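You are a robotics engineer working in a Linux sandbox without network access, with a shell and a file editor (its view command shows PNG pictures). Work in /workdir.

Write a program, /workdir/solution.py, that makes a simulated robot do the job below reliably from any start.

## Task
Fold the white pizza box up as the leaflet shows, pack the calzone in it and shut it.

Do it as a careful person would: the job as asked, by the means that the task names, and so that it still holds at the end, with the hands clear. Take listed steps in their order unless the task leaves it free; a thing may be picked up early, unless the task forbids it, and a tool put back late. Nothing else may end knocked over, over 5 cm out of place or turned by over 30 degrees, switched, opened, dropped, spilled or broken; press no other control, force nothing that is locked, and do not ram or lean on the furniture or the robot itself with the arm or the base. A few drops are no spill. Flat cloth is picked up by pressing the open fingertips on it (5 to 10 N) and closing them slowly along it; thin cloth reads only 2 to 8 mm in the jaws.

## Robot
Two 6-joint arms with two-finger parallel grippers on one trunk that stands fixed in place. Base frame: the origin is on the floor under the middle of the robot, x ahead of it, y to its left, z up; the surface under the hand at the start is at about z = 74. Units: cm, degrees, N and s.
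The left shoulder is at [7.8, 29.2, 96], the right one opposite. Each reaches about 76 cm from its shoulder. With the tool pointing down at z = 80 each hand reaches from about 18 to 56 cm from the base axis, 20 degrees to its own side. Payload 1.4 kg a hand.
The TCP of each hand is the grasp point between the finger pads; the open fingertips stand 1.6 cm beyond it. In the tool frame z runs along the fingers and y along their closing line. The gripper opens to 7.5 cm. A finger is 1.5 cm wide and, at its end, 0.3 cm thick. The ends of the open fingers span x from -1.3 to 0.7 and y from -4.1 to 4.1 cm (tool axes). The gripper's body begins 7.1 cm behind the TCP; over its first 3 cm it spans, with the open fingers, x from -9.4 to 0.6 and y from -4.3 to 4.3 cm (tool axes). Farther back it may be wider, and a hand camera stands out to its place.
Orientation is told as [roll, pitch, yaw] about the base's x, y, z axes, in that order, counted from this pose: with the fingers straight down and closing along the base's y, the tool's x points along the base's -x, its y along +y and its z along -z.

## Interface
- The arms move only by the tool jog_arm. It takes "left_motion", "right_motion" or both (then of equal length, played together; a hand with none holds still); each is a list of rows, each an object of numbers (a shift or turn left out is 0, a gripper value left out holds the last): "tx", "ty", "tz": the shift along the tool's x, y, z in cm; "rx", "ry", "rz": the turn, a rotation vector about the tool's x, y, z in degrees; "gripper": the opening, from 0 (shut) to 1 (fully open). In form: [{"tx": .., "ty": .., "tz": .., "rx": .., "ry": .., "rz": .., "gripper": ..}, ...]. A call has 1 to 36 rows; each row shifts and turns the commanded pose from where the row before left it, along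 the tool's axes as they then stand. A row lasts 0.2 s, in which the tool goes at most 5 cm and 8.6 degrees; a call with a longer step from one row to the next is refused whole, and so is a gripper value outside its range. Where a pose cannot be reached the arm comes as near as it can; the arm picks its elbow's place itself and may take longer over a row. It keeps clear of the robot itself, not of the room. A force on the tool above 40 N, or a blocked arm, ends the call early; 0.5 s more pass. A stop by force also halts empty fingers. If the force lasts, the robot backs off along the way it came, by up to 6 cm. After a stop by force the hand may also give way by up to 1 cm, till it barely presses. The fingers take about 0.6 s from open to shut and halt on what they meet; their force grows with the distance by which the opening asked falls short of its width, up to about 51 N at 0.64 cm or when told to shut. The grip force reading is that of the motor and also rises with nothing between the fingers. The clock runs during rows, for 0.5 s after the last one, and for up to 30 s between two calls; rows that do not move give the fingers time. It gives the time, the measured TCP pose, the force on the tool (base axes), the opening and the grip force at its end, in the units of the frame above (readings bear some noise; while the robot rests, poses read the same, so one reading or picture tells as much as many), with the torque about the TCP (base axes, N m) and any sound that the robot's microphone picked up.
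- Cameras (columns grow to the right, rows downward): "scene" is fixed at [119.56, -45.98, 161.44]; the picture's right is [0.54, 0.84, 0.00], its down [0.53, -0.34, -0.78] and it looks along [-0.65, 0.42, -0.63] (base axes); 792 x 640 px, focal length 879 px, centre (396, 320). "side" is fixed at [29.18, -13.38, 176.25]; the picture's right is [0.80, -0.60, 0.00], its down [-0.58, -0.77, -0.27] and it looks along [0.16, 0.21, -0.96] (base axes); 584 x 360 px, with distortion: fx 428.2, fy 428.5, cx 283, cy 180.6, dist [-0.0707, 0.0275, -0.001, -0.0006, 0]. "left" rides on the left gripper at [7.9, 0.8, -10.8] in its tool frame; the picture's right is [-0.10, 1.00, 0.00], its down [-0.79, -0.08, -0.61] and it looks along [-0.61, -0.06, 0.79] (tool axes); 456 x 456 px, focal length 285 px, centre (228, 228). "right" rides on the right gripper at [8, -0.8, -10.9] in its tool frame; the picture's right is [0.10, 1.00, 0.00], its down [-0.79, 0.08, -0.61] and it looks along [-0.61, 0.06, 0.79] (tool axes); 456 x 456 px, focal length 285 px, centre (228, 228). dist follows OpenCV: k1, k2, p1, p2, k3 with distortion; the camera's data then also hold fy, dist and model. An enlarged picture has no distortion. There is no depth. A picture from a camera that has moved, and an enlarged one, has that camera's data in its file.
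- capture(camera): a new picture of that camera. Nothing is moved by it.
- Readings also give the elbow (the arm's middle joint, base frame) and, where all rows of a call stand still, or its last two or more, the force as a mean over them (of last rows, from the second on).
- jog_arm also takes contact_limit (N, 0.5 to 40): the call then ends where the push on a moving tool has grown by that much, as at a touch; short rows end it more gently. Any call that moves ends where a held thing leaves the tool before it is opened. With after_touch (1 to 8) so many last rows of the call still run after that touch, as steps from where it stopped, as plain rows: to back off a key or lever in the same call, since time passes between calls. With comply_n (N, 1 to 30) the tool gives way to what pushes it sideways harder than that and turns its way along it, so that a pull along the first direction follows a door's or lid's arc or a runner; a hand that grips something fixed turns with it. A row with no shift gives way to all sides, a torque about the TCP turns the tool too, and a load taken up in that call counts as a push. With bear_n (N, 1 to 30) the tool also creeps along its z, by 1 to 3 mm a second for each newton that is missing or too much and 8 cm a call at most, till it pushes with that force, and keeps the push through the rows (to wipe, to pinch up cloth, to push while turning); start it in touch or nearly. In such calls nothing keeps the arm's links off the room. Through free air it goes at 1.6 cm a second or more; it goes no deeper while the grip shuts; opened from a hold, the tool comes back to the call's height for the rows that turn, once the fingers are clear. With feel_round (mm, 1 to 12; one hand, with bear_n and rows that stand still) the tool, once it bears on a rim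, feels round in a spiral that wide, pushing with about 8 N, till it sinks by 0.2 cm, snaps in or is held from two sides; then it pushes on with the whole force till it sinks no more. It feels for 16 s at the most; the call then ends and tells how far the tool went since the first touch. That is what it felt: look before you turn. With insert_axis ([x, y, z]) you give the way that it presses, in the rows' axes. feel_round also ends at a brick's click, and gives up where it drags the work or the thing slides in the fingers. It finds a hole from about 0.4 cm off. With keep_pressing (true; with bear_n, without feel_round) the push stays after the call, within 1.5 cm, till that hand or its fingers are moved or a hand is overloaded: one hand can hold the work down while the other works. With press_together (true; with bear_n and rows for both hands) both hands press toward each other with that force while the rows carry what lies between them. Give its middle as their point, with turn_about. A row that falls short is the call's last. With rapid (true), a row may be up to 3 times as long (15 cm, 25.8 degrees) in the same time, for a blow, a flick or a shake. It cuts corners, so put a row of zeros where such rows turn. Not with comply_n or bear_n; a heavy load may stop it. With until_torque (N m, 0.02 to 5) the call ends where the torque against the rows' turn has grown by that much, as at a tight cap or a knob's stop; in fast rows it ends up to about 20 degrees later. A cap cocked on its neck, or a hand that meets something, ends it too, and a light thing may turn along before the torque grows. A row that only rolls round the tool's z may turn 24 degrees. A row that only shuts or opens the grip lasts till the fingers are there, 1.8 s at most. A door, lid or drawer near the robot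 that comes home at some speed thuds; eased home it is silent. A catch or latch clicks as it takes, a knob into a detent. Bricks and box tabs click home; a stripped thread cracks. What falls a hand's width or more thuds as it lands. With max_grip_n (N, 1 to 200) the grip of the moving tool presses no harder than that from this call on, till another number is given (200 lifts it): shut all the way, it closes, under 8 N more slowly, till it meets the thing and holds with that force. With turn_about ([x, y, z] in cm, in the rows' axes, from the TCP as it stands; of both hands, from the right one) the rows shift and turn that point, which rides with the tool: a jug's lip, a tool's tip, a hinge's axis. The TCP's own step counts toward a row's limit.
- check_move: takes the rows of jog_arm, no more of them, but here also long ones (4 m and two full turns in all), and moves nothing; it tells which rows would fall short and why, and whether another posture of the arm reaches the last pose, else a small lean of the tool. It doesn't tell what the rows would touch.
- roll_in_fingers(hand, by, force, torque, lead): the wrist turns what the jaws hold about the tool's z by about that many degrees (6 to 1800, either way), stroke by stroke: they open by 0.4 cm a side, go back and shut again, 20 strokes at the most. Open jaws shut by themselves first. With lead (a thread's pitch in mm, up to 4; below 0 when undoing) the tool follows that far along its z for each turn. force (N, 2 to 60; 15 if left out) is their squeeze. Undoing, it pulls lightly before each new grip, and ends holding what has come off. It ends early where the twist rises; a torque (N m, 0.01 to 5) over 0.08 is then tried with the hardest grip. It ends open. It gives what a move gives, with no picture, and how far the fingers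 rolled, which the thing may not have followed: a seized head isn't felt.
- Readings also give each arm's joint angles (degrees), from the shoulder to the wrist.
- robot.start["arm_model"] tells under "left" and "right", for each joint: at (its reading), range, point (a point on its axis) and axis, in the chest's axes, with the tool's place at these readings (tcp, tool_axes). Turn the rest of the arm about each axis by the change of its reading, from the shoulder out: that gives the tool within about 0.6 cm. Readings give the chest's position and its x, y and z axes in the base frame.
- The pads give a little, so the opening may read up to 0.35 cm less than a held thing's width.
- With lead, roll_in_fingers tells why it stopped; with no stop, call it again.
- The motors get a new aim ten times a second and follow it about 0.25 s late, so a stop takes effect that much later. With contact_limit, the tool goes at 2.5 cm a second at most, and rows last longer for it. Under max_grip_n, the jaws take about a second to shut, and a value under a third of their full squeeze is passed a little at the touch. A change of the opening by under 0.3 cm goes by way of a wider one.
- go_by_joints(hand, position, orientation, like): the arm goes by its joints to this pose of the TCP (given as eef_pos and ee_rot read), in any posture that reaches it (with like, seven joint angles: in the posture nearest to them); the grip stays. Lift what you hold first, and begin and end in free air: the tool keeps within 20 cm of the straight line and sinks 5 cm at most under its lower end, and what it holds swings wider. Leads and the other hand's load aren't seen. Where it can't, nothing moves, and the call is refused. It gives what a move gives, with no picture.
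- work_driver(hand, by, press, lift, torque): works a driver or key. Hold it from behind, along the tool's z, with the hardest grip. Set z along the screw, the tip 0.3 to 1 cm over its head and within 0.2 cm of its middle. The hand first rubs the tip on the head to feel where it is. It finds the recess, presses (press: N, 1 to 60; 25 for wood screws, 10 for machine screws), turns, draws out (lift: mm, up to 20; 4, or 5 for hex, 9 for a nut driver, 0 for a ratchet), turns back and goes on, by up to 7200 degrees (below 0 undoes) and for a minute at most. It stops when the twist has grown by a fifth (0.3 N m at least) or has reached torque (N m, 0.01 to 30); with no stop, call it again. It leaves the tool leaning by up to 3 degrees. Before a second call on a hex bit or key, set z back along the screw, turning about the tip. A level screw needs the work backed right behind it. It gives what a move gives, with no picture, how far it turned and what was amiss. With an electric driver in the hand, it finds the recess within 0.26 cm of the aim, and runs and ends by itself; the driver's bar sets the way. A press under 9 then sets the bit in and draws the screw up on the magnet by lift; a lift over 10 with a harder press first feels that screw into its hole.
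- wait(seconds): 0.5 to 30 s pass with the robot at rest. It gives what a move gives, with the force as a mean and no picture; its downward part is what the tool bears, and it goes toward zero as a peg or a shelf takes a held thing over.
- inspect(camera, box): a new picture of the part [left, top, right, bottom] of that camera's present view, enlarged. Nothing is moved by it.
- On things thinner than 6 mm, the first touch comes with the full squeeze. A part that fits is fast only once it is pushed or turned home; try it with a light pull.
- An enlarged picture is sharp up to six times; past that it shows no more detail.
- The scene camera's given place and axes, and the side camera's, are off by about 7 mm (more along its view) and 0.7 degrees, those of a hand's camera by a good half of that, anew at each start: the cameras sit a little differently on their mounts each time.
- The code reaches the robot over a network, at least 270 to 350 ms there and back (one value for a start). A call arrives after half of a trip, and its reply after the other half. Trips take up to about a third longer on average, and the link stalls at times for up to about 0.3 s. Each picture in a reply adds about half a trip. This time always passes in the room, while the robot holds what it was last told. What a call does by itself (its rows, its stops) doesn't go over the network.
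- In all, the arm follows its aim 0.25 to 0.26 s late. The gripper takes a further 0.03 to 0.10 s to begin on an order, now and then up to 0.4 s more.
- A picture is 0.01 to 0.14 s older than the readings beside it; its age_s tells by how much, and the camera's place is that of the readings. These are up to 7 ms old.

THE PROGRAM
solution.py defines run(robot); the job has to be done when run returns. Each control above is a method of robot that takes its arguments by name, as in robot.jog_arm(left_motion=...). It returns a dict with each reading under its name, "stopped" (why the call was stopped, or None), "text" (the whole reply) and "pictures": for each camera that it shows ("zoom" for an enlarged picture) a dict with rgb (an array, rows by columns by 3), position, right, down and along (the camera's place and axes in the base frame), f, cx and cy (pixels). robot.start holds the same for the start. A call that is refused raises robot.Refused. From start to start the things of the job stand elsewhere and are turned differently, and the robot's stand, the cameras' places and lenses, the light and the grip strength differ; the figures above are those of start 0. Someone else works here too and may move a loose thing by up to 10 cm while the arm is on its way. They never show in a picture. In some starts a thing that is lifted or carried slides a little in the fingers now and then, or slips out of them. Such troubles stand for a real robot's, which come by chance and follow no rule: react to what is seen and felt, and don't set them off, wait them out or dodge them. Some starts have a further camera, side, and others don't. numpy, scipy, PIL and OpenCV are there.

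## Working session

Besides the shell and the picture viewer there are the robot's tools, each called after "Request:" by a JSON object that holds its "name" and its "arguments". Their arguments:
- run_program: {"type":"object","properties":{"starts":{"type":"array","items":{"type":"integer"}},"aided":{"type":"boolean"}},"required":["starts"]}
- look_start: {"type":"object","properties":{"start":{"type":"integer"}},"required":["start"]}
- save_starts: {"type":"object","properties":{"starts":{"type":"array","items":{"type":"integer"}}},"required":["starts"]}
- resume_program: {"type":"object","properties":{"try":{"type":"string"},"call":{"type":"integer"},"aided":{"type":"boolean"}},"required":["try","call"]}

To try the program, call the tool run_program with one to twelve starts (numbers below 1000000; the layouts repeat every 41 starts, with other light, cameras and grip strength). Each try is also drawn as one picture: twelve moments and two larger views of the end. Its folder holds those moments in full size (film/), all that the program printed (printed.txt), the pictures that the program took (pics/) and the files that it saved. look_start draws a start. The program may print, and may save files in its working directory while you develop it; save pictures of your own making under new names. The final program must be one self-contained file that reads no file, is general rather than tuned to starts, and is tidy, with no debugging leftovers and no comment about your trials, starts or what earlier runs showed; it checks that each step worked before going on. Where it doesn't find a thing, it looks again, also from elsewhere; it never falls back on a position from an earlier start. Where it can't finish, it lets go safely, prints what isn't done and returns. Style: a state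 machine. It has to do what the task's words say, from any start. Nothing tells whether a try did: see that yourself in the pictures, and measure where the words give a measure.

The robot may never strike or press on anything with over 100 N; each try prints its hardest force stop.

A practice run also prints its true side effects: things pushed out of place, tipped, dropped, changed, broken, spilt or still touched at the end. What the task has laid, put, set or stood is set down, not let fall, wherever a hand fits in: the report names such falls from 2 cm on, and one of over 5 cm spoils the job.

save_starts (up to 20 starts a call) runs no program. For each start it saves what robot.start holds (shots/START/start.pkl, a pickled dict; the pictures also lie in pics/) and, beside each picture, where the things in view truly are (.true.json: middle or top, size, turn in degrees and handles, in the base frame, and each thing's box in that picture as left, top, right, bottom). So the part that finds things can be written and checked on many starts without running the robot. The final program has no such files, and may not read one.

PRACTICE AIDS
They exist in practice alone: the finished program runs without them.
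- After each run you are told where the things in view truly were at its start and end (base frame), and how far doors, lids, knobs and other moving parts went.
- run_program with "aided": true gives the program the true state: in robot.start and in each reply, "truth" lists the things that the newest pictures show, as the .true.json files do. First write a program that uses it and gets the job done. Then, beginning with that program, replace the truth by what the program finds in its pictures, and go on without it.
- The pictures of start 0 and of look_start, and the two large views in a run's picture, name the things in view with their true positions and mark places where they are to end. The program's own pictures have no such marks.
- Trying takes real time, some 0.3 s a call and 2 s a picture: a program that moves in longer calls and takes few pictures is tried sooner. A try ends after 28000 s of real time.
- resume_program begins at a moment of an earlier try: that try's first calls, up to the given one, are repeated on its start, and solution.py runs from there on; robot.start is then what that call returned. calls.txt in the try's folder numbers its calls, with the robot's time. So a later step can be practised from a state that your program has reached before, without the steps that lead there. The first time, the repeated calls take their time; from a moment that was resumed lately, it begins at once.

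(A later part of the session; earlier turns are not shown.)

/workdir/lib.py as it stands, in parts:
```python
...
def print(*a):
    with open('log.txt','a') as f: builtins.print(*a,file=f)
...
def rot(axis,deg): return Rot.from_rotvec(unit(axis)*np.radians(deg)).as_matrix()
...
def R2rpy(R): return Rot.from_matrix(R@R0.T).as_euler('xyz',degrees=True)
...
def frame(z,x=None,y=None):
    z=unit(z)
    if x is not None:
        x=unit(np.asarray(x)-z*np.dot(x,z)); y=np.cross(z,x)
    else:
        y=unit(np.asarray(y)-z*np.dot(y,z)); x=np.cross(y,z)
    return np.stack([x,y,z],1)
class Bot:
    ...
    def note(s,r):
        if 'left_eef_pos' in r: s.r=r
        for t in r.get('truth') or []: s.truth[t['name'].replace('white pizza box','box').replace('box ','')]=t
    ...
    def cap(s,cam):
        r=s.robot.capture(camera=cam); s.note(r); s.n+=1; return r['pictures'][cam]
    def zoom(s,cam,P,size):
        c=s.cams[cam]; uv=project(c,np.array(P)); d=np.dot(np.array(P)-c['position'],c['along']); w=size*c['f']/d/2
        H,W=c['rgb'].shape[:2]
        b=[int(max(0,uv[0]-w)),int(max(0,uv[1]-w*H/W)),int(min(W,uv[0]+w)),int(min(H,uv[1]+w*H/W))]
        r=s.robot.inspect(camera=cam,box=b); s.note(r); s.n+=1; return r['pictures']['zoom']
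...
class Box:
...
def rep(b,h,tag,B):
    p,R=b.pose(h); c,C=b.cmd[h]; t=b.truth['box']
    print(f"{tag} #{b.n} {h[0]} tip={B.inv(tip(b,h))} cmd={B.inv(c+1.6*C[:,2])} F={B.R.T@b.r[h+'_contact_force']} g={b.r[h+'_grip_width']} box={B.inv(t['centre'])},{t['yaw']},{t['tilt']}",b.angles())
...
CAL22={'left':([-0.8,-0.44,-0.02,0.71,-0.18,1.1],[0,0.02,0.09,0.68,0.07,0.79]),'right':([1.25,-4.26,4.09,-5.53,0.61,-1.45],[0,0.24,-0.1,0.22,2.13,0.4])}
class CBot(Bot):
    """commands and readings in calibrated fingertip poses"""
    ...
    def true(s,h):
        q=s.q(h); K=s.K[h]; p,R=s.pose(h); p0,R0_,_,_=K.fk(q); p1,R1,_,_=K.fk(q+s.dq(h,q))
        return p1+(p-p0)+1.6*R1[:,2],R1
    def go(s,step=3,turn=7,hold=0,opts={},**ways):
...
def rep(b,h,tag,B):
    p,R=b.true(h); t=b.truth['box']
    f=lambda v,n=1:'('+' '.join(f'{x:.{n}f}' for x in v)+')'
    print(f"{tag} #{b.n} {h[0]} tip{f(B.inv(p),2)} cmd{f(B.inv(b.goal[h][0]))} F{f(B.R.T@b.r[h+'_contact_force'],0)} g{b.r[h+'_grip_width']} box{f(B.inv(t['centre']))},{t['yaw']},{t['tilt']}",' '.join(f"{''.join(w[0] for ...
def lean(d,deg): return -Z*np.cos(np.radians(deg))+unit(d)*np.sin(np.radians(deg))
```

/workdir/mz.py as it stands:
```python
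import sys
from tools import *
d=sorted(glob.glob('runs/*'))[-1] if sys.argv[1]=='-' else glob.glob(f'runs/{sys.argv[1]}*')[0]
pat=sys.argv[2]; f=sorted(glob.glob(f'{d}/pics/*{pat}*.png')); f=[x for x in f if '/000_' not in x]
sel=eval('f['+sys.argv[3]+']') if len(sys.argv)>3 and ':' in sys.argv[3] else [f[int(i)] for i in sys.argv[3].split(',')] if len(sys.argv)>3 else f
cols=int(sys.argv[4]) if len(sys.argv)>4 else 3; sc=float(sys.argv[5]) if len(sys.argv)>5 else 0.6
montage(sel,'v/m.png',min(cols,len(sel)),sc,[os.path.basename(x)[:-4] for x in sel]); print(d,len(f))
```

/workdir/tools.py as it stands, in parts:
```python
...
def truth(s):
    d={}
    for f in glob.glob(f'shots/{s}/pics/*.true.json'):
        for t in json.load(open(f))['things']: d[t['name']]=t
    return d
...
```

Request:
{"name": "run_program", "arguments": {"starts": [22], "aided": true}}

```text
start 22: the program ran to its end; ended at 26 s after 11 calls; force stops 0; side effects: none; picture: runs/013_start22/film.png
truly, at the start (base frame, cm): white pizza box middle [38.5, 2.6, 74.1], turned 48.0 degrees; calzone middle [62.6, -18.0, 76.7], turned -144.0 degrees; white pizza box inside top [38.4, 2.7, 74.3], turned 48.0 degrees; white pizza box back wall middle [29.8, 10.5, 74.1], turned to -0.0 degrees (shut 90.0, open 0.0); white pizza box right back ear middle [37.4, 18.9, 74.1], turned to 0.0 degrees (shut 90.0, open 0.0); white pizza box lid middle [21.4, 18.1, 74.1], turned to 0.0 degrees (shut 90.0, open 0.0); white pizza box right lid wing middle [28.1, 26.0, 74.1], turned to 0.0 degrees (shut 90.0, open 0.0); white pizza box left back ear middle [22.2, 2.1, 74.1], turned to 0.0 degrees (shut 90.0, open 0.0); white pizza box right side middle [46.1, 11.0, 74.1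], turned to 0.0 degrees (shut 90.0, open 0.0); white pizza box left lid wing middle [14.2, 10.7, 74.1], turned to 0.0 degrees (shut 90.0, open 0.0); white pizza box left side middle [30.9, -5.8, 74.1], turned to 0.0 degrees (shut 90.0, open 0.0); white pizza box left front ear middle [39.6, -13.7, 74.1], turned to -0.0 degrees (shut 90.0, open 0.0); white pizza box lid flap middle [13.4, 25.4, 74.1], turned to 0.0 degrees (shut 90.0, open 0.0); white pizza box front wall middle [47.3, -5.4, 74.1], turned to -0.0 degrees (shut 90.0, open 0.0); white pizza box right front ear middle [54.8, 3.1, 74.1], turned to -0.0 degrees (shut 90.0, open 0.0); white pizza box wall top middle [49.5, -7.4, 74.1], turned to -0.0 degrees (shut 90.0, open 0.0)
truly, at the end (base frame, cm): white pizza box middle [38.4, 2.3, 74.1], turned 47.0 degrees; calzone middle [62.6, -18.0, 76.7], turned -144.0 degrees; white pizza box inside top [38.3, 2.4, 74.3], turned 47.0 degrees; white pizza box right side middle [46.0, 10.7, 74.2], turned to 0.1 degrees (shut 90.0, open 0.0); white pizza box right back ear middle [37.4, 18.6, 74.2], turned to 0.0 degrees (shut 90.0, open 0.0); white pizza box right front ear middle [54.7, 2.7, 74.2], turned to 0.0 degrees (shut 90.0, open 0.0); white pizza box back wall middle [29.7, 10.3, 74.1], turned to 0.0 degrees (shut 90.0, open 0.0); white pizza box front wall middle [47.1, -5.7, 74.2], turned to 0.0 degrees (shut 90.0, open 0.0); white pizza box wall top middle [49.3, -7.7, 74.2], turned to 0.0 degrees (shut 90.0, open 0.0); white pizza box inner wall middle [51.5, -9.7, 74.2], turned to -0.0 degrees (shut 90.0, open 0.0); white pizza box left side middle [30.7, -6.0, 74.2], turned to 0.1 degrees (shut 90.0, open 0.0); white pizza box right lid wing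 middle [28.0, 25.8, 74.2], turned to 0.0 degrees (shut 90.0, open 0.0); white pizza box left back ear middle [22.1, 1.9, 74.2], turned to 0.0 degrees (shut 90.0, open 0.0); white pizza box left front ear middle [39.4, -14.0, 74.2], turned to 0.0 degrees (shut 90.0, open 0.0); white pizza box lid middle [21.3, 18.0, 74.1], turned to -0.0 degrees (shut 90.0, open 0.0); pizza box leaflet middle [52.0, 40.0, 87.3], turned -45.0 degrees
truly, parts that move: white pizza box back wall turns from 90 (shut) to 0 (open) degrees: -0 at the start, -0 to -0 on the way, 0 at the end; white pizza box right back ear turns from 90 (shut) to 0 (open) degrees: 0 at the start, 0 to 0 on the way, 0 at the end; white pizza box lid turns from 90 (shut) to 0 (open) degrees: 0 at the start, 0 to 0 on the way, -0 at the end; white pizza box right lid wing turns from 90 (shut) to 0 (open) degrees: 0 at the start, 0 to 0 on the way, 0 at the end; white pizza box left back ear turns from 90 (shut) to 0 (open) degrees: 0 at the start, 0 to 0 on the way, 0 at the end; white pizza box right side turns from 90 (shut) to 0 (open) degrees: 0 at the start, 0 to 0.2 on the way, 0.1 at the end; white pizza box left lid wing turns from 90 (shut) to 0 (open) degrees: 0 at the start, 0 to 0 on the way, -0 at the end; white pizza box left side turns from 90 (shut) to 0 (open) degrees: 0 at the start, 0 to 0.1 on the way, 0.1 at the end
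```

```bash
cd /workdir; ./lg; python3 mz.py - zoom : 4 0.8
```

```text
/workdir/runs/013_start22
  !! ['right hand out of reach, approached as far as the arm can: row 5 (row 5: joint 4 at its end (1 is at the shoulder); short by 1.5 cm and 1.0 degrees)']
  STOP reach
down #3 l tip(10.57 -0.14 0.28) cmd(10.6 -0.0 -1.5) F(-1 -2 5) g7.48 box(0.0 0.0 0.1),48.0,0 
shut #5 l tip(10.70 -0.19 0.25) cmd(10.6 -0.0 -1.5) F(-1 -2 6) g6.67 box(-0.1 -0.1 0.1),48.0,0 
roll #7 l tip(10.36 -0.36 0.99) cmd(10.3 -0.0 -0.0) F(-0 0 3) g1.84 box(0.4 -0.2 0.1),48.0,0 
roll #9 l tip(9.54 -0.18 0.85) cmd(9.4 -0.0 0.4) F(0 1 1) g0.08 box(0.4 -0.2 0.1),48.0,0 
away #11 l tip(9.84 0.15 8.25) cmd(9.4 -0.0 8.4) F(1 2 -1) g7.51 box(-0.3 -0.1 0.1),47.0,0 
runs/013_start22 4
```

View /workdir/v/m.png

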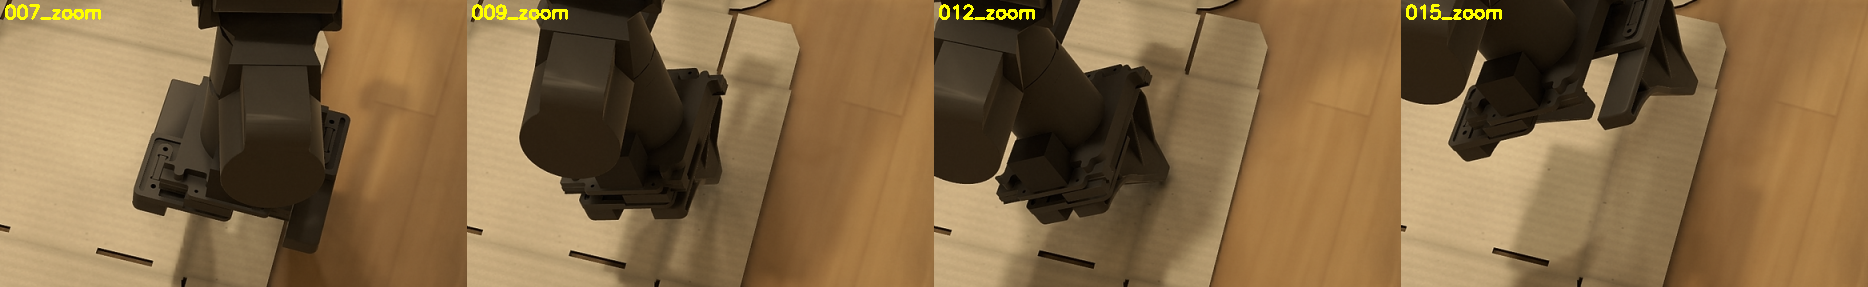

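```bash
cd /workdir; cat >> lib.py <<'EOF'
def hz(b,h,box=(108,110,348,270)):
    r=b.robot.inspect(camera=h,box=list(box)); b.note(r); b.n+=1; return r['pictures']['zoom']
EOF
cat > solution.py <<'EOF'
import sys; sys.path.insert(0,'/workdir')
from lib import *
def run(robot):
    b=CBot(robot,robot.start,CAL22); B=Box([38.5,2.6],47.7)
    R=frame(lean(B.u,-3),x=B.v)
    b.go(left=[(B(10.6,0,8),R,1)])
    b.go(left=[(B(10.6,0,1),R),(B(10.6,0,-2),R)],step=1); hz(b,'left'); rep(b,'left','down',B)
    b.go(left=[(B(10.6,0,-2),R,0)],hold=12,opts=dict(max_grip_n=10)); hz(b,'left'); rep(b,'left','shut',B); print(b.r['left_grasp_force'])
    b.go(left=[(B(10.6,0,-2),R,0)],hold=6); hz(b,'left'); rep(b,'left','shut',B); print(b.r['left_grasp_force'])
    def pose(a,w): 
        Q=rot(-B.v,a)@R; return (B(7.1,0,-2)+rot(-B.v,a+0)@B.u*w/2,Q)
    for a in (3,6,10,15,25):
        b.go(left=[pose(a,7)],turn=1); hz(b,'left'); rep(b,'left','roll',B); print(b.r['left_grasp_force'],R2rpy(B.R.T@b.true('left')[1]))
    p,Q=b.goal['left']
    b.go(left=[(p,Q,1)]*4+[(p+Z*8,Q,1)]); rep(b,'left','away',B)
EOF
```

```text
(no output)
```

Request:
{"name": "run_program", "arguments": {"starts": [22], "aided": true}}

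```text
start 22: the program ran to its end; ended at 32 s after 18 calls; force stops 0; side effects: none; picture: runs/014_start22/film.png
truly, at the start (base frame, cm): white pizza box middle [38.5, 2.6, 74.1], turned 48.0 degrees; calzone middle [62.6, -18.0, 76.7], turned -144.0 degrees; white pizza box inside top [38.4, 2.7, 74.3], turned 48.0 degrees; white pizza box back wall middle [29.8, 10.5, 74.1], turned to -0.0 degrees (shut 90.0, open 0.0); white pizza box right back ear middle [37.4, 18.9, 74.1], turned to 0.0 degrees (shut 90.0, open 0.0); white pizza box lid middle [21.4, 18.1, 74.1], turned to 0.0 degrees (shut 90.0, open 0.0); white pizza box right lid wing middle [28.1, 26.0, 74.1], turned to 0.0 degrees (shut 90.0, open 0.0); white pizza box left back ear middle [22.2, 2.1, 74.1], turned to 0.0 degrees (shut 90.0, open 0.0); white pizza box right side middle [46.1, 11.0, 74.1], turned to 0.0 degrees (shut 90.0, open 0.0); white pizza box left lid wing middle [14.2, 10.7, 74.1], turned to 0.0 degrees (shut 90.0, open 0.0); white pizza box left side middle [30.9, -5.8, 74.1], turned to 0.0 degrees (shut 90.0, open 0.0); white pizza box left front ear middle [39.6, -13.7, 74.1], turned to -0.0 degrees (shut 90.0, open 0.0); white pizza box lid flap middle [13.4, 25.4, 74.1], turned to 0.0 degrees (shut 90.0, open 0.0); white pizza box front wall middle [47.3, -5.4, 74.1], turned to -0.0 degrees (shut 90.0, open 0.0); white pizza box right front ear middle [54.8, 3.1, 74.1], turned to -0.0 degrees (shut 90.0, open 0.0); white pizza box wall top middle [49.5, -7.4, 74.1], turned to -0.0 degrees (shut 90.0, open 0.0)
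truly, at the end (base frame, cm): white pizza box middle [38.3, 2.3, 74.1], turned 47.0 degrees; calzone middle [62.6, -18.0, 76.7], turned -144.0 degrees; white pizza box inside top [38.2, 2.4, 74.3], turned 47.0 degrees; white pizza box right side middle [46.0, 10.6, 74.2], turned to 0.0 degrees (shut 90.0, open 0.0); white pizza box right front ear middle [54.6, 2.7, 74.2], turned to 0.0 degrees (shut 90.0, open 0.0); white pizza box right back ear middle [37.3, 18.6, 74.2], turned to 0.2 degrees (shut 90.0, open 0.0); white pizza box front wall middle [47.0, -5.7, 74.2], turned to 0.0 degrees (shut 90.0, open 0.0); white pizza box back wall middle [29.6, 10.3, 74.2], turned to 0.0 degrees (shut 90.0, open 0.0); white pizza box wall top middle [49.2, -7.7, 74.2], turned to -0.0 degrees (shut 90.0, open 0.0); white pizza box inner wall middle [51.4, -9.7, 74.2], turned to -0.0 degrees (shut 90.0, open 0.0); white pizza box left side middle [30.6, -6.0, 74.2], turned to 0.0 degrees (shut 90.0, open 0.0); white pizza box right lid wing middle [28.0, 25.8, 74.2], turned to 0.0 degrees (shut 90.0, open 0.0); white pizza box left front ear middle [39.3, -14.0, 74.2], turned to 0.2 degrees (shut 90.0, open 0.0); white pizza box left back ear middle [22.0, 2.0, 74.2], turned to 0.0 degrees (shut 90.0, open 0.0); white pizza box lid middle [21.3, 18.0, 74.2], turned to -0.0 degrees (shut 90.0, open 0.0); pizza box leaflet middle [52.0, 40.0, 87.3], turned -45.0 degrees
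truly, parts that move: white pizza box back wall turns from 90 (shut) to 0 (open) degrees: -0 at the start, -0 to -0 on the way, 0 at the end; white pizza box right back ear turns from 90 (shut) to 0 (open) degrees: 0 at the start, 0 to 0.2 on the way, 0.2 at the end; white pizza box lid turns from 90 (shut) to 0 (open) degrees: 0 at the start, 0 to 0 on the way, -0 at the end; white pizza box right lid wing turns from 90 (shut) to 0 (open) degrees: 0 at the start, 0 to 0 on the way, 0 at the end; white pizza box left back ear turns from 90 (shut) to 0 (open) degrees: 0 at the start, 0 to 0 on the way, 0 at the end; white pizza box right side turns from 90 (shut) to 0 (open) degrees: 0 at the start, 0 to 10.5 on the way, 0 at the end; white pizza box left lid wing turns from 90 (shut) to 0 (open) degrees: 0 at the start, 0 to 0 on the way, 0 at the end; white pizza box left side turns from 90 (shut) to 0 (open) degrees: 0 at the start, 0 to 0 on the way, 0 at the end
```

```bash
cd /workdir; ./lg; python3 mz.py - zoom : 4 1
```

```text
/workdir/runs/014_start22
down #3 l tip(10.62 -0.17 0.19) cmd(10.6 -0.0 -2.0) F(-0 2 9) g7.48 box(0.0 0.0 0.1),48.0,0 
shut #5 l tip(11.02 -0.40 0.27) cmd(10.6 -0.0 -2.0) F(1 -1 8) g4.56 box(-0.4 0.0 0.1),47.0,0 rs=1.5
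6.6
shut #7 l tip(11.02 -0.40 0.27) cmd(10.6 -0.0 -2.0) F(1 0 8) g4.56 box(-0.4 0.0 0.1),47.0,0 rs=1.5
6.4
roll #9 l tip(11.01 -0.40 0.36) cmd(10.6 -0.0 -1.8) F(0 1 9) g4.56 box(-0.4 0.0 0.1),47.0,0 rs=3.9
6.0 [  0.07  -0.95 -89.8 ]
roll #11 l tip(11.02 -0.42 0.57) cmd(10.6 0.0 -1.6) F(3 -2 9) g4.54 box(-0.4 0.0 0.1),47.0,0 rs=6.7
6.1 [  2.88  -1.17 -89.89]
roll #13 l tip(11.00 -0.41 0.79) cmd(10.5 -0.0 -1.4) F(2 -1 8) g4.56 box(-0.4 0.0 0.1),47.0,0 rs=10.5
6.5 [  6.98  -0.93 -90.02]
roll #15 l tip(10.75 -0.38 0.81) cmd(10.5 -0.0 -1.1) F(-2 6 7) g3.19 box(-0.1 -0.1 0.1),47.0,0 
0.1 [ 12.31  -1.05 -90.27]
roll #17 l tip(10.37 -0.49 0.59) cmd(10.3 -0.0 -0.5) F(-1 1 5) g0.0 box(0.4 -0.2 0.1),48.0,0 
19.4 [ 22.17  -0.98 -90.39]
away #18 l tip(10.54 0.21 7.17) cmd(10.3 -0.0 7.5) F(0 0 -1) g7.45 box(-0.4 -0.1 0.1),47.0,0 
runs/014_start22 8
```

View /workdir/v/m.png

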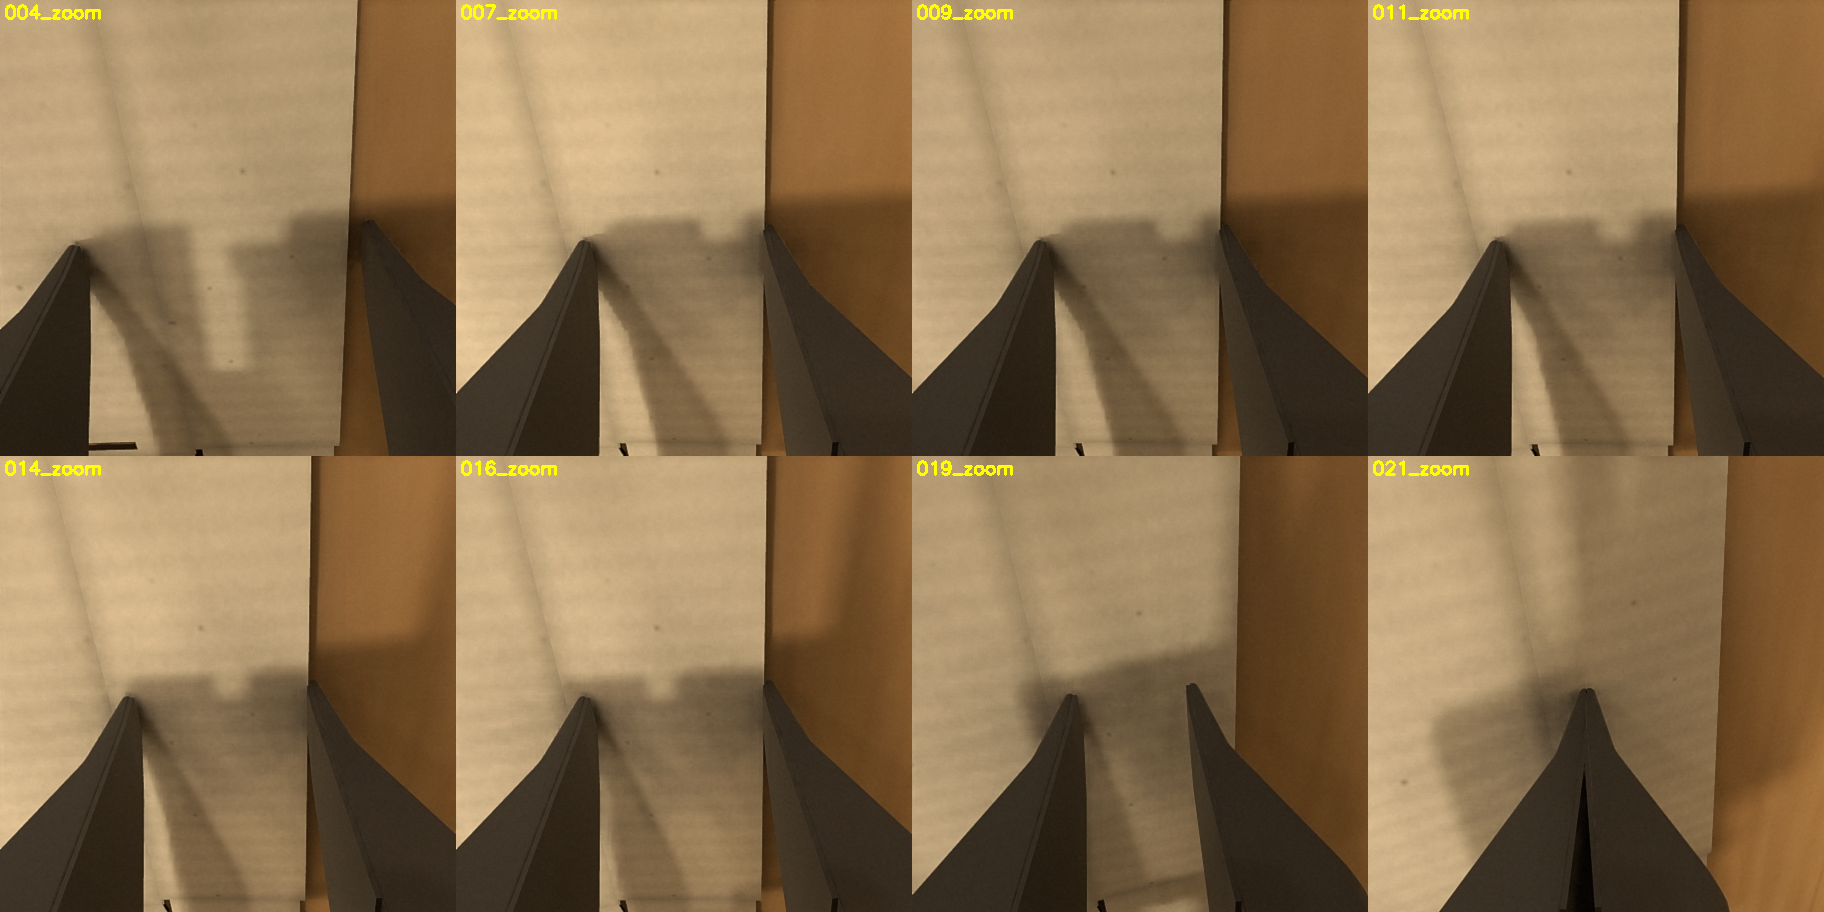

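```bash
cd /workdir; cat > solution.py <<'EOF'
import sys; sys.path.insert(0,'/workdir')
from lib import *
def run(robot):
    b=CBot(robot,robot.start,CAL22); B=Box([38.5,2.6],47.7)
    R=frame(lean(B.u,-2),x=B.v); d=-3.5
    b.go(left=[(B(10.5,0,8),R,1)])
    b.go(left=[(B(10.5,0,1),R),(B(10.5,0,d),R)],step=1); hz(b,'left'); rep(b,'left','down',B)
    b.go(left=[(B(10.5,0,d),R,0)],hold=12,opts=dict(max_grip_n=10)); hz(b,'left'); rep(b,'left','shut',B); print(b.r['left_grasp_force'])
    def pose(a,w): 
        Q=rot(-B.v,a)@R; return (B(7.0,0,d)+rot(-B.v,a+0)@B.u*w/2,Q)
    for a in (6,12,18,25,35,45):
        b.go(left=[pose(a,7)],turn=1.5); hz(b,'left'); rep(b,'left','roll',B); print(b.r['left_grasp_force'],R2rpy(B.R.T@b.true('left')[1]))
    p,Q=b.goal['left']
    b.go(left=[(p,Q,1)]*4+[(p+Z*10,Q,1)]); rep(b,'left','away',B)
EOF
```

```text
(no output)
```

Request:
{"name": "run_program", "arguments": {"starts": [22], "aided": true}}

```text
start 22: the program ran to its end; ended at 34 s after 18 calls; force stops 0; side effects: none; picture: runs/015_start22/film.png
truly, at the start (base frame, cm): white pizza box middle [38.5, 2.6, 74.1], turned 48.0 degrees; calzone middle [62.6, -18.0, 76.7], turned -144.0 degrees; white pizza box inside top [38.4, 2.7, 74.3], turned 48.0 degrees; white pizza box back wall middle [29.8, 10.5, 74.1], turned to -0.0 degrees (shut 90.0, open 0.0); white pizza box right back ear middle [37.4, 18.9, 74.1], turned to 0.0 degrees (shut 90.0, open 0.0); white pizza box lid middle [21.4, 18.1, 74.1], turned to 0.0 degrees (shut 90.0, open 0.0); white pizza box right lid wing middle [28.1, 26.0, 74.1], turned to 0.0 degrees (shut 90.0, open 0.0); white pizza box left back ear middle [22.2, 2.1, 74.1], turned to 0.0 degrees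 (shut 90.0, open 0.0); white pizza box right side middle [46.1, 11.0, 74.1], turned to 0.0 degrees (shut 90.0, open 0.0); white pizza box left lid wing middle [14.2, 10.7, 74.1], turned to 0.0 degrees (shut 90.0, open 0.0); white pizza box left side middle [30.9, -5.8, 74.1], turned to 0.0 degrees (shut 90.0, open 0.0); white pizza box left front ear middle [39.6, -13.7, 74.1], turned to -0.0 degrees (shut 90.0, open 0.0); white pizza box lid flap middle [13.4, 25.4, 74.1], turned to 0.0 degrees (shut 90.0, open 0.0); white pizza box front wall middle [47.3, -5.4, 74.1], turned to -0.0 degrees (shut 90.0, open 0.0); white pizza box right front ear middle [54.8, 3.1, 74.1], turned to -0.0 degrees (shut 90.0, open 0.0); white pizza box wall top middle [49.5, -7.4, 74.1], turned to -0.0 degrees (shut 90.0, open 0.0)
truly, at the end (base frame, cm): white pizza box middle [40.1, 3.8, 74.2], turned 49.0 degrees; calzone middle [62.6, -18.0, 76.7], turned -144.0 degrees; white pizza box inside top [39.9, 3.9, 74.3], turned 49.0 degrees; white pizza box right side middle [47.5, 12.3, 74.3], turned to 2.9 degrees (shut 90.0, open 0.0); white pizza box right back ear middle [38.6, 20.0, 74.3], turned to 0.0 degrees (shut 90.0, open 0.0); white pizza box right front ear middle [56.3, 4.6, 74.3], turned to 0.0 degrees (shut 90.0, open 0.0); white pizza box back wall middle [31.1, 11.5, 74.2], turned to -0.0 degrees (shut 90.0, open 0.0); white pizza box front wall middle [49.0, -4.0, 74.2], turned to 0.0 degrees (shut 90.0, open 0.0); white pizza box wall top middle [51.3, -5.9, 74.2], turned to -0.0 degrees (shut 90.0, open 0.0); white pizza box left side middle [32.7, -4.8, 74.2], turned to 0.0 degrees (shut 90.0, open 0.0); white pizza box inner wall middle [53.5, -7.9, 74.2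], turned to -0.0 degrees (shut 90.0, open 0.0); white pizza box left back ear middle [23.8, 2.9, 74.2], turned to 0.1 degrees (shut 90.0, open 0.0); white pizza box left front ear middle [41.6, -12.5, 74.2], turned to 0.1 degrees (shut 90.0, open 0.0); white pizza box right lid wing middle [29.0, 26.9, 74.2], turned to 0.0 degrees (shut 90.0, open 0.0); white pizza box lid middle [22.6, 18.9, 74.1], turned to 0.0 degrees (shut 90.0, open 0.0); white pizza box left lid wing middle [15.6, 11.4, 74.2], turned to 0.0 degrees (shut 90.0, open 0.0)
truly, parts that move: white pizza box back wall turns from 90 (shut) to 0 (open) degrees: -0 at the start, -0 to 0.1 on the way, -0 at the end; white pizza box right back ear turns from 90 (shut) to 0 (open) degrees: 0 at the start, 0 to 0 on the way, 0 at the end; white pizza box lid turns from 90 (shut) to 0 (open) degrees: 0 at the start, -0.1 to 0 on the way, 0 at the end; white pizza box right lid wing turns from 90 (shut) to 0 (open) degrees: 0 at the start, 0 to 0 on the way, 0 at the end; white pizza box left back ear turns from 90 (shut) to 0 (open) degrees: 0 at the start, 0 to 0.1 on the way, 0.1 at the end; white pizza box right side turns from 90 (shut) to 0 (open) degrees: 0 at the start, 0 to 14.1 on the way, 2.9 at the end; white pizza box left lid wing turns from 90 (shut) to 0 (open) degrees: 0 at the start, 0 to 0 on the way, 0 at the end; white pizza box left side turns from 90 (shut) to 0 (open) degrees: 0 at the start, 0 to 0 on the way, 0 at the end
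```

```bash
cd /workdir; ./lg; python3 mz.py - zoom : 4 0.8
```

```text
/workdir/runs/015_start22
down #3 l tip(10.44 -0.25 0.14) cmd(10.5 -0.0 -3.5) F(-0 0 13) g7.51 box(0.0 0.0 0.1),48.0,0 
shut #5 l tip(10.47 -0.26 0.13) cmd(10.5 -0.0 -3.5) F(-1 1 13) g7.05 box(0.1 -0.0 0.1),48.0,0 
6.3
roll #7 l tip(10.39 -0.33 0.44) cmd(10.5 0.0 -3.1) F(2 -1 14) g6.86 box(0.1 -0.1 0.1),48.0,0 rs=6.2
11.1 [  2.59  -0.85 -90.09]
roll #9 l tip(10.34 -0.32 0.85) cmd(10.4 -0.0 -2.8) F(1 0 14) g6.8 box(0.1 -0.1 0.1),48.0,0 rs=14.1
8.5 [  8.57  -0.46 -90.08]
roll #11 l tip(10.02 -0.34 1.10) cmd(10.3 0.0 -2.4) F(-2 7 13) g5.13 box(0.6 -0.2 0.1),48.0,0 rs=2.9
0.0 [ 15.96  -0.43 -90.85]
roll #13 l tip(9.44 -0.57 0.82) cmd(10.2 0.0 -2.0) F(-4 -4 10) g1.49 box(1.6 -0.4 0.1),49.0,0 rs=2.9
0.0 [ 22.48  -0.56 -90.93]
roll #15 l tip(9.63 -0.75 0.65) cmd(9.9 0.0 -1.5) F(-2 4 7) g0.0 box(2.1 -0.5 0.1),49.0,0 rs=2.9
0.0 [ 33.96  -1.05 -90.87]
roll #17 l tip(9.67 -0.74 0.73) cmd(9.5 0.0 -1.0) F(0 4 6) g0.0 box(2.2 -0.5 0.1),49.0,0 rs=2.9
0.0 [ 44.48  -1.16 -90.82]
away #18 l tip(9.77 0.22 8.82) cmd(9.5 0.0 9.0) F(-0 2 -1) g7.48 box(2.0 -0.4 0.2),49.0,0 rs=2.9
runs/015_start22 8
```

View /workdir/v/m.png

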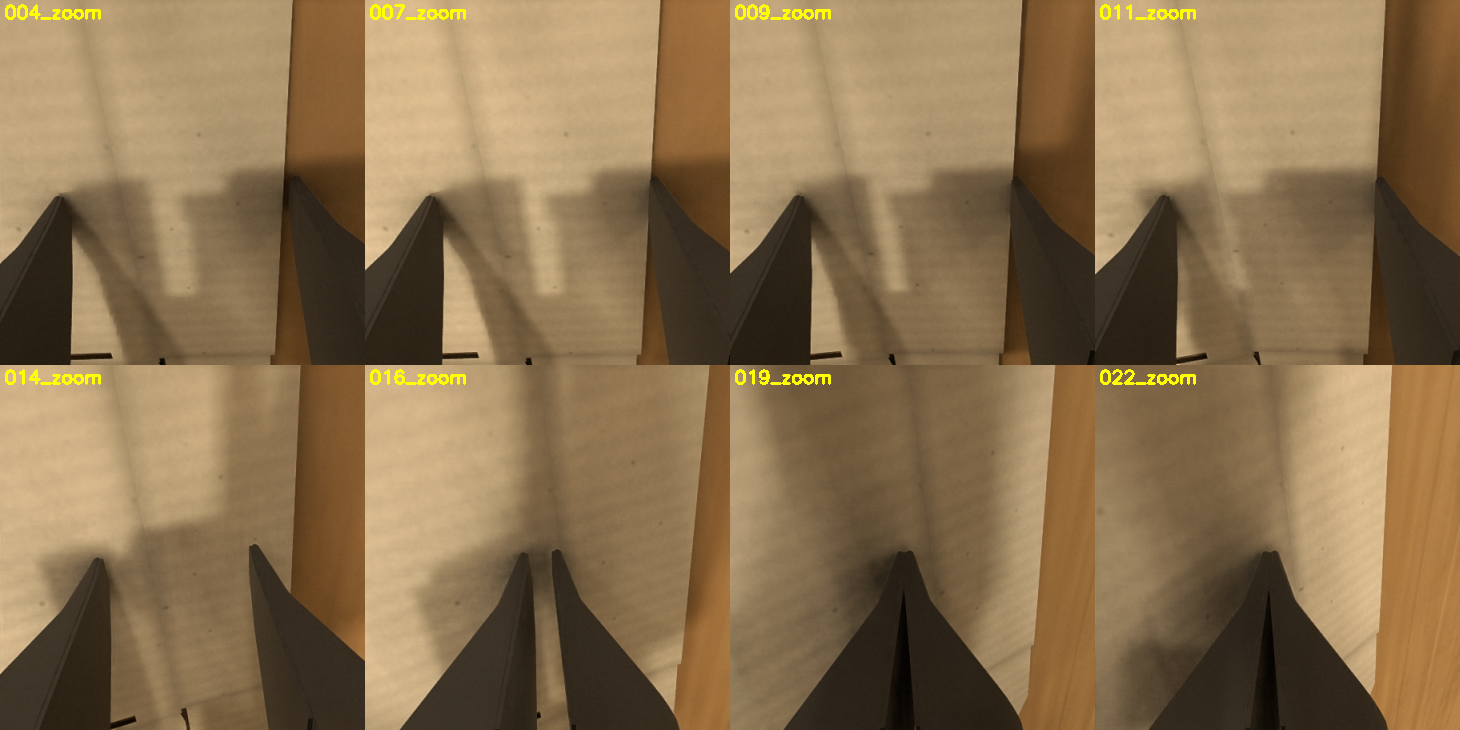

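```bash
cd /workdir; cat > solution.py <<'EOF'
import sys; sys.path.insert(0,'/workdir')
from lib import *
def run(robot):
    b=CBot(robot,robot.start,CAL22); B=Box([38.5,2.6],47.7)
    R=frame(lean(B.u,-2),x=B.v); d=-3.5
    for k in range(3):
        B=Box(b.truth['box']['centre'],b.truth['box']['yaw']-.3)
        b.go(left=[(B(10.5,0,8),R,1)])
        b.go(left=[(B(10.5,0,1),R),(B(10.5,0,d),R)],step=1); rep(b,'left','down',B)
        def pose(a,w): 
            Q=rot(-B.v,a)@R; return (B(7.0,0,d)+rot(-B.v,a+0)@B.u*w/2,Q)
        b.go(left=[(B(10.5,0,d),R,0)]*5+[pose(a,7) for a in np.arange(2,31,3)],opts=dict(max_grip_n=15)); hz(b,'left'); rep(b,'left','roll',B); print(b.r['left_grasp_force'],R2rpy(B.R.T@b.true('left')[1]))
        if b.r['left_grip_width']>5 and b.truth['right side']['now']>25:
            b.go(left=[pose(a,6.5) for a in np.arange(33,46,3)]); hz(b,'left'); rep(b,'left','roll',B); print(b.r['left_grasp_force'],R2rpy(B.R.T@b.true('left')[1]))
        p,Q=b.goal['left']
        b.go(left=[(p,Q,1)]*4+[(p+Z*10,Q,1)]); rep(b,'left','away',B)
        b.cmd['left']=b.pose('left'); b.goal['left']=b.true('left')
        if b.truth['right side']['now']>20: break
EOF
```

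```text
(no output)
```

Request:
{"name": "run_program", "arguments": {"starts": [22], "aided": true}}

```text
start 22: the program ran to its end; ended at 52 s after 15 calls; force stops 0; side effects: none; picture: runs/016_start22/film.png
truly, at the start (base frame, cm): white pizza box middle [38.5, 2.6, 74.1], turned 48.0 degrees; calzone middle [62.6, -18.0, 76.7], turned -144.0 degrees; white pizza box inside top [38.4, 2.7, 74.3], turned 48.0 degrees; white pizza box back wall middle [29.8, 10.5, 74.1], turned to -0.0 degrees (shut 90.0, open 0.0); white pizza box right back ear middle [37.4, 18.9, 74.1], turned to 0.0 degrees (shut 90.0, open 0.0); white pizza box lid middle [21.4, 18.1, 74.1], turned to 0.0 degrees (shut 90.0, open 0.0); white pizza box right lid wing middle [28.1, 26.0, 74.1], turned to 0.0 degrees (shut 90.0, open 0.0); white pizza box left back ear middle [22.2, 2.1, 74.1], turned to 0.0 degrees (shut 90.0, open 0.0); white pizza box right side middle [46.1, 11.0, 74.1], turned to 0.0 degrees (shut 90.0, open 0.0); white pizza box left lid wing middle [14.2, 10.7, 74.1], turned to 0.0 degrees (shut 90.0, open 0.0); white pizza box left side middle [30.9, -5.8, 74.1], turned to 0.0 degrees (shut 90.0, open 0.0); white pizza box left front ear middle [39.6, -13.7, 74.1], turned to -0.0 degrees (shut 90.0, open 0.0); white pizza box lid flap middle [13.4, 25.4, 74.1], turned to 0.0 degrees (shut 90.0, open 0.0); white pizza box front wall middle [47.3, -5.4, 74.1], turned to -0.0 degrees (shut 90.0, open 0.0); white pizza box right front ear middle [54.8, 3.1, 74.1], turned to -0.0 degrees (shut 90.0, open 0.0); white pizza box wall top middle [49.5, -7.4, 74.1], turned to -0.0 degrees (shut 90.0, open 0.0)
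truly, at the end (base frame, cm): white pizza box middle [36.9, 0.9, 74.2], turned 44.0 degrees; calzone middle [62.6, -18.0, 76.7], turned -144.0 degrees; white pizza box inside top [36.8, 1.0, 74.3], turned 44.0 degrees; white pizza box right side middle [44.8, 8.7, 75.2], turned to 23.8 degrees (shut 90.0, open 0.0); white pizza box right back ear middle [36.6, 17.1, 75.2], turned to 0.0 degrees (shut 90.0, open 0.0); white pizza box right front ear middle [53.0, 0.3, 75.2], turned to 0.0 degrees (shut 90.0, open 0.0); white pizza box back wall middle [28.6, 9.4, 74.2], turned to -0.0 degrees (shut 90.0, open 0.0); white pizza box front wall middle [45.2, -7.5, 74.2], turned to 0.3 degrees (shut 90.0, open 0.0); white pizza box wall top middle [47.3, -9.7, 74.2], turned to -0.1 degrees (shut 90.0, open 0.0); white pizza box inner wall middle [49.3, -11.8, 74.2], turned to -0.0 degrees (shut 90.0, open 0.0); white pizza box left side middle [28.8, -7.0, 74.2], turned to 0.1 degrees (shut 90.0, open 0.0); white pizza box right lid wing middle [27.8, 24.9, 74.2], turned to 0.1 degrees (shut 90.0, open 0.0); white pizza box left back ear middle [20.6, 1.4, 74.2], turned to 0.1 degrees (shut 90.0, open 0.0); white pizza box left front ear middle [37.1, -15.4, 74.2], turned to 0.3 degrees (shut 90.0, open 0.0); white pizza box lid middle [20.7, 17.4, 74.1], turned to 0.0 degrees (shut 90.0, open 0.0); pizza box leaflet middle [52.0, 40.0, 87.3], turned -45.0 degrees
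truly, parts that move: white pizza box back wall turns from 90 (shut) to 0 (open) degrees: -0 at the start, -0 to 0.1 on the way, -0 at the end; white pizza box right back ear turns from 90 (shut) to 0 (open) degrees: 0 at the start, 0 to 0 on the way, 0 at the end; white pizza box lid turns from 90 (shut) to 0 (open) degrees: 0 at the start, -0.2 to 0 on the way, 0 at the end; white pizza box right lid wing turns from 90 (shut) to 0 (open) degrees: 0 at the start, 0 to 0.1 on the way, 0.1 at the end; white pizza box left back ear turns from 90 (shut) to 0 (open) degrees: 0 at the start, 0 to 0.1 on the way, 0.1 at the end; white pizza box right side turns from 90 (shut) to 0 (open) degrees: 0 at the start, 0 to 51.6 on the way, 23.8 at the end; white pizza box left lid wing turns from 90 (shut) to 0 (open) degrees: 0 at the start, 0 to 0 on the way, 0 at the end; white pizza box left side turns from 90 (shut) to 0 (open) degrees: 0 at the start, 0 to 0.1 on the way, 0.1 at the end
```

```bash
cd /workdir; ./lg
```

```text
/workdir/runs/016_start22
down #2 l tip(10.54 -0.18 0.10) cmd(10.5 -0.0 -3.5) F(-2 6 15) g7.51 box(0.0 0.0 0.1),48.0,0 
roll #4 l tip(10.55 -0.42 1.71) cmd(10.1 0.0 -1.8) F(-1 1 12) g4.94 box(-0.3 0.0 0.1),47.0,0 rs=31.4
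10.3 [ 28.05  -0.78 -90.01]
away #5 l tip(10.37 0.23 7.96) cmd(10.1 0.0 8.2) F(0 -2 -1) g7.48 box(-0.6 -0.0 0.2),47.0,0 rs=10.7
down #7 l tip(10.16 -0.45 0.14) cmd(10.5 0.0 -3.5) F(-2 2 11) g7.45 box(-0.1 0.1 0.1),47.0,0 rs=9.4
roll #9 l tip(10.22 -0.71 1.71) cmd(10.1 0.0 -1.8) F(-1 -0 11) g4.86 box(-0.6 0.0 0.1),46.0,0 rs=42.0
11.9 [ 27.47  -1.72 -89.34]
away #10 l tip(10.04 -0.00 8.18) cmd(10.1 0.0 8.2) F(0 6 -0) g7.51 box(-0.9 0.1 0.2),45.0,0 rs=17.9
down #12 l tip(10.21 -0.37 0.16) cmd(10.5 0.0 -3.5) F(-1 4 12) g7.48 box(0.0 0.0 0.1),45.0,0 rs=17.9
roll #14 l tip(10.25 -0.63 1.69) cmd(10.1 0.0 -1.8) F(-1 -0 11) g4.62 box(-0.4 -0.1 0.1),45.0,0 rs=51.6
13.6 [ 27.76  -2.42 -87.73]
away #15 l tip(10.23 0.16 8.26) cmd(10.1 0.0 8.2) F(1 3 -1) g7.45 box(-0.8 -0.1 0.2),44.0,0 rs=23.8
```

```bash
cd /workdir; cat >> lib.py <<'EOF'
import pickle
def st22(): return pickle.load(open('/workdir/shots/22/start.pkl','rb'))
def tb(b):
    t=b.truth; c=t['box']['centre']
    if 'lid' in t and 'front wall' in t:
        v=np.array(t['back wall']['pivot'])-np.array(t['front wall']['pivot']); return Box(c,np.degrees(np.arctan2(v[1],v[0]))-90)
    return Box(c,t['box']['yaw'])
def look(b,cam='scene'):
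    b.cap(cam); return tb(b)
def sync(b,h): b.cmd[h]=b.pose(h); b.goal[h]=b.true(h)
EOF
cat > solution.py <<'EOF'
from sys import path; path.insert(0,'/workdir')
from lib import *
def run(robot):
    b=CBot(robot,st22(),CAL22); B=look(b)
    RR=frame(lean(B.u,15),x=B.v)
    R=frame(lean(-B.u,10),x=B.v)
    b.go(left=[(B(15,0,8),R,0)],opts=dict(max_grip_n=200))
    b.go(right=[(B(-7,0,8),RR,0)])
    b.go(right=[(B(-7,0,-2),RR)],step=1); rep(b,'right','down',B)
    b.go(left=[(B(15,0,0.3),R,0)])
    def arc(a,r=4.3,o=0.4): a=np.radians(a); return B(8.65+r*np.cos(a)+o*np.sin(a),0,.15+r*np.sin(a)-o*np.cos(a))
    b.go(left=[(B(12.8,0,0.4),R)]+[(arc(a),R) for a in range(25,70,10)],step=.7); b.cap('side'); rep(b,'left','arc',B)
    for top,hold in ((90,0),(90,10),(90,30),(120,0),(150,0),(150,10)):
        Q=R if top<100 else frame(lean(B.u,0),x=B.v)
        b.go(left=[(arc(a),Q) for a in range(70,top+1,10)],step=.7,hold=3)
        b.zoom('side',B(10,0,3),30); rep(b,'left',f'top{top}',B)
        if hold: b.note(robot.wait(seconds=hold)); print(B.R.T@b.r['left_mean force']); b.zoom('side',B(10,0,3),30); rep(b,'left','held',B)
        b.go(left=[(arc(a),Q) for a in range(top,39,-10)],step=1,hold=3); b.zoom('side',B(10,0,3),30); rep(b,'left','off',B)
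    b.note(robot.wait(seconds=20)); b.zoom('side',B(10,0,3),30); rep(b,'left','later',B)
EOF
```

```text
(no output)
```

Request:
{"name": "resume_program", "arguments": {"try": "016_start22", "call": 15, "aided": true}}

```text
start 22: the program ran to its end; ended at 191 s after 39 calls; force stops 0; side effects: takeout box is still touched; picture: runs/017_start22/film.png
truly, at the start (base frame, cm): white pizza box middle [38.5, 2.6, 74.1], turned 48.0 degrees; calzone middle [62.6, -18.0, 76.7], turned -144.0 degrees; white pizza box inside top [38.4, 2.7, 74.3], turned 48.0 degrees; white pizza box back wall middle [29.8, 10.5, 74.1], turned to -0.0 degrees (shut 90.0, open 0.0); white pizza box right back ear middle [37.4, 18.9, 74.1], turned to 0.0 degrees (shut 90.0, open 0.0); white pizza box lid middle [21.4, 18.1, 74.1], turned to 0.0 degrees (shut 90.0, open 0.0); white pizza box right lid wing middle [28.1, 26.0, 74.1], turned to 0.0 degrees (shut 90.0, open 0.0); white pizza box left back ear middle [22.2, 2.1, 74.1], turned to 0.0 degrees (shut 90.0, open 0.0); white pizza box right side middle [46.1, 11.0, 74.1], turned to 0.0 degrees (shut 90.0, open 0.0); white pizza box left lid wing middle [14.2, 10.7, 74.1], turned to 0.0 degrees (shut 90.0, open 0.0); white pizza box left side middle [30.9, -5.8, 74.1], turned to 0.0 degrees (shut 90.0, open 0.0); white pizza box left front ear middle [39.6, -13.7, 74.1], turned to -0.0 degrees (shut 90.0, open 0.0); white pizza box lid flap middle [13.4, 25.4, 74.1], turned to 0.0 degrees (shut 90.0, open 0.0); white pizza box front wall middle [47.3, -5.4, 74.1], turned to -0.0 degrees (shut 90.0, open 0.0); white pizza box right front ear middle [54.8, 3.1, 74.1], turned to -0.0 degrees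 (shut 90.0, open 0.0); white pizza box wall top middle [49.5, -7.4, 74.1], turned to -0.0 degrees (shut 90.0, open 0.0)
truly, at the end (base frame, cm): white pizza box middle [37.5, 1.9, 74.1], turned 45.0 degrees; calzone middle [62.6, -18.0, 76.7], turned -144.0 degrees; white pizza box inside top [37.4, 2.0, 74.3], turned 45.0 degrees; white pizza box right side middle [44.0, 8.3, 76.8], turned to 80.0 degrees (shut 90.0, open 0.0); white pizza box left side middle [29.5, -6.0, 74.2], turned to 1.2 degrees (shut 90.0, open 0.0); white pizza box right front ear middle [52.3, -0.1, 76.8], turned to -0.9 degrees (shut 90.0, open 0.0); white pizza box left back ear middle [21.2, 2.3, 74.2], turned to 0.1 degrees (shut 90.0, open 0.0); white pizza box left front ear middle [37.7, -14.4, 74.2], turned to 0.2 degrees (shut 90.0, open 0.0); white pizza box right back ear middle [35.8, 16.7, 76.8], turned to -0.9 degrees (shut 90.0, open 0.0); white pizza box back wall middle [29.2, 10.3, 74.1], turned to 0.1 degrees (shut 90.0, open 0.0); white pizza box front wall middle [45.8, -6.5, 74.2], turned to 0.1 degrees (shut 90.0, open 0.0); white pizza box wall top middle [47.9, -8.7, 74.2], turned to -0.1 degrees (shut 90.0, open 0.0); white pizza box inner wall middle [50.0, -10.8, 74.2], turned to -0.0 degrees (shut 90.0, open 0.0); white pizza box left lid wing middle [13.7, 11.4, 74.2], turned to 0.1 degrees (shut 90.0, open 0.0); white pizza box lid middle [21.3, 18.4, 74.2], turned to -0.0 degrees (shut 90.0, open 0.0); white pizza box right lid wing middle [28.4, 25.8, 74.2], turned to 0.1 degrees (shut 90.0, open 0.0)
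truly, parts that move: white pizza box back wall turns from 90 (shut) to 0 (open) degrees: -0 at the start, -0 to 0.4 on the way, 0.1 at the end; white pizza box right back ear turns from 90 (shut) to 0 (open) degrees: 0 at the start, -0.9 to 0 on the way, -0.9 at the end; white pizza box lid turns from 90 (shut) to 0 (open) degrees: 0 at the start, -0.2 to 0 on the way, -0 at the end; white pizza box right lid wing turns from 90 (shut) to 0 (open) degrees: 0 at the start, 0 to 0.1 on the way, 0.1 at the end; white pizza box left back ear turns from 90 (shut) to 0 (open) degrees: 0 at the start, 0 to 0.1 on the way, 0.1 at the end; white pizza box right side turns from 90 (shut) to 0 (open) degrees: 0 at the start, 0 to 134.7 on the way, 80 at the end; white pizza box left lid wing turns from 90 (shut) to 0 (open) degrees: 0 at the start, 0 to 0.1 on the way, 0.1 at the end; white pizza box left side turns from 90 (shut) to 0 (open) degrees: 0 at the start, 0 to 1.3 on the way, 1.2 at the end
```

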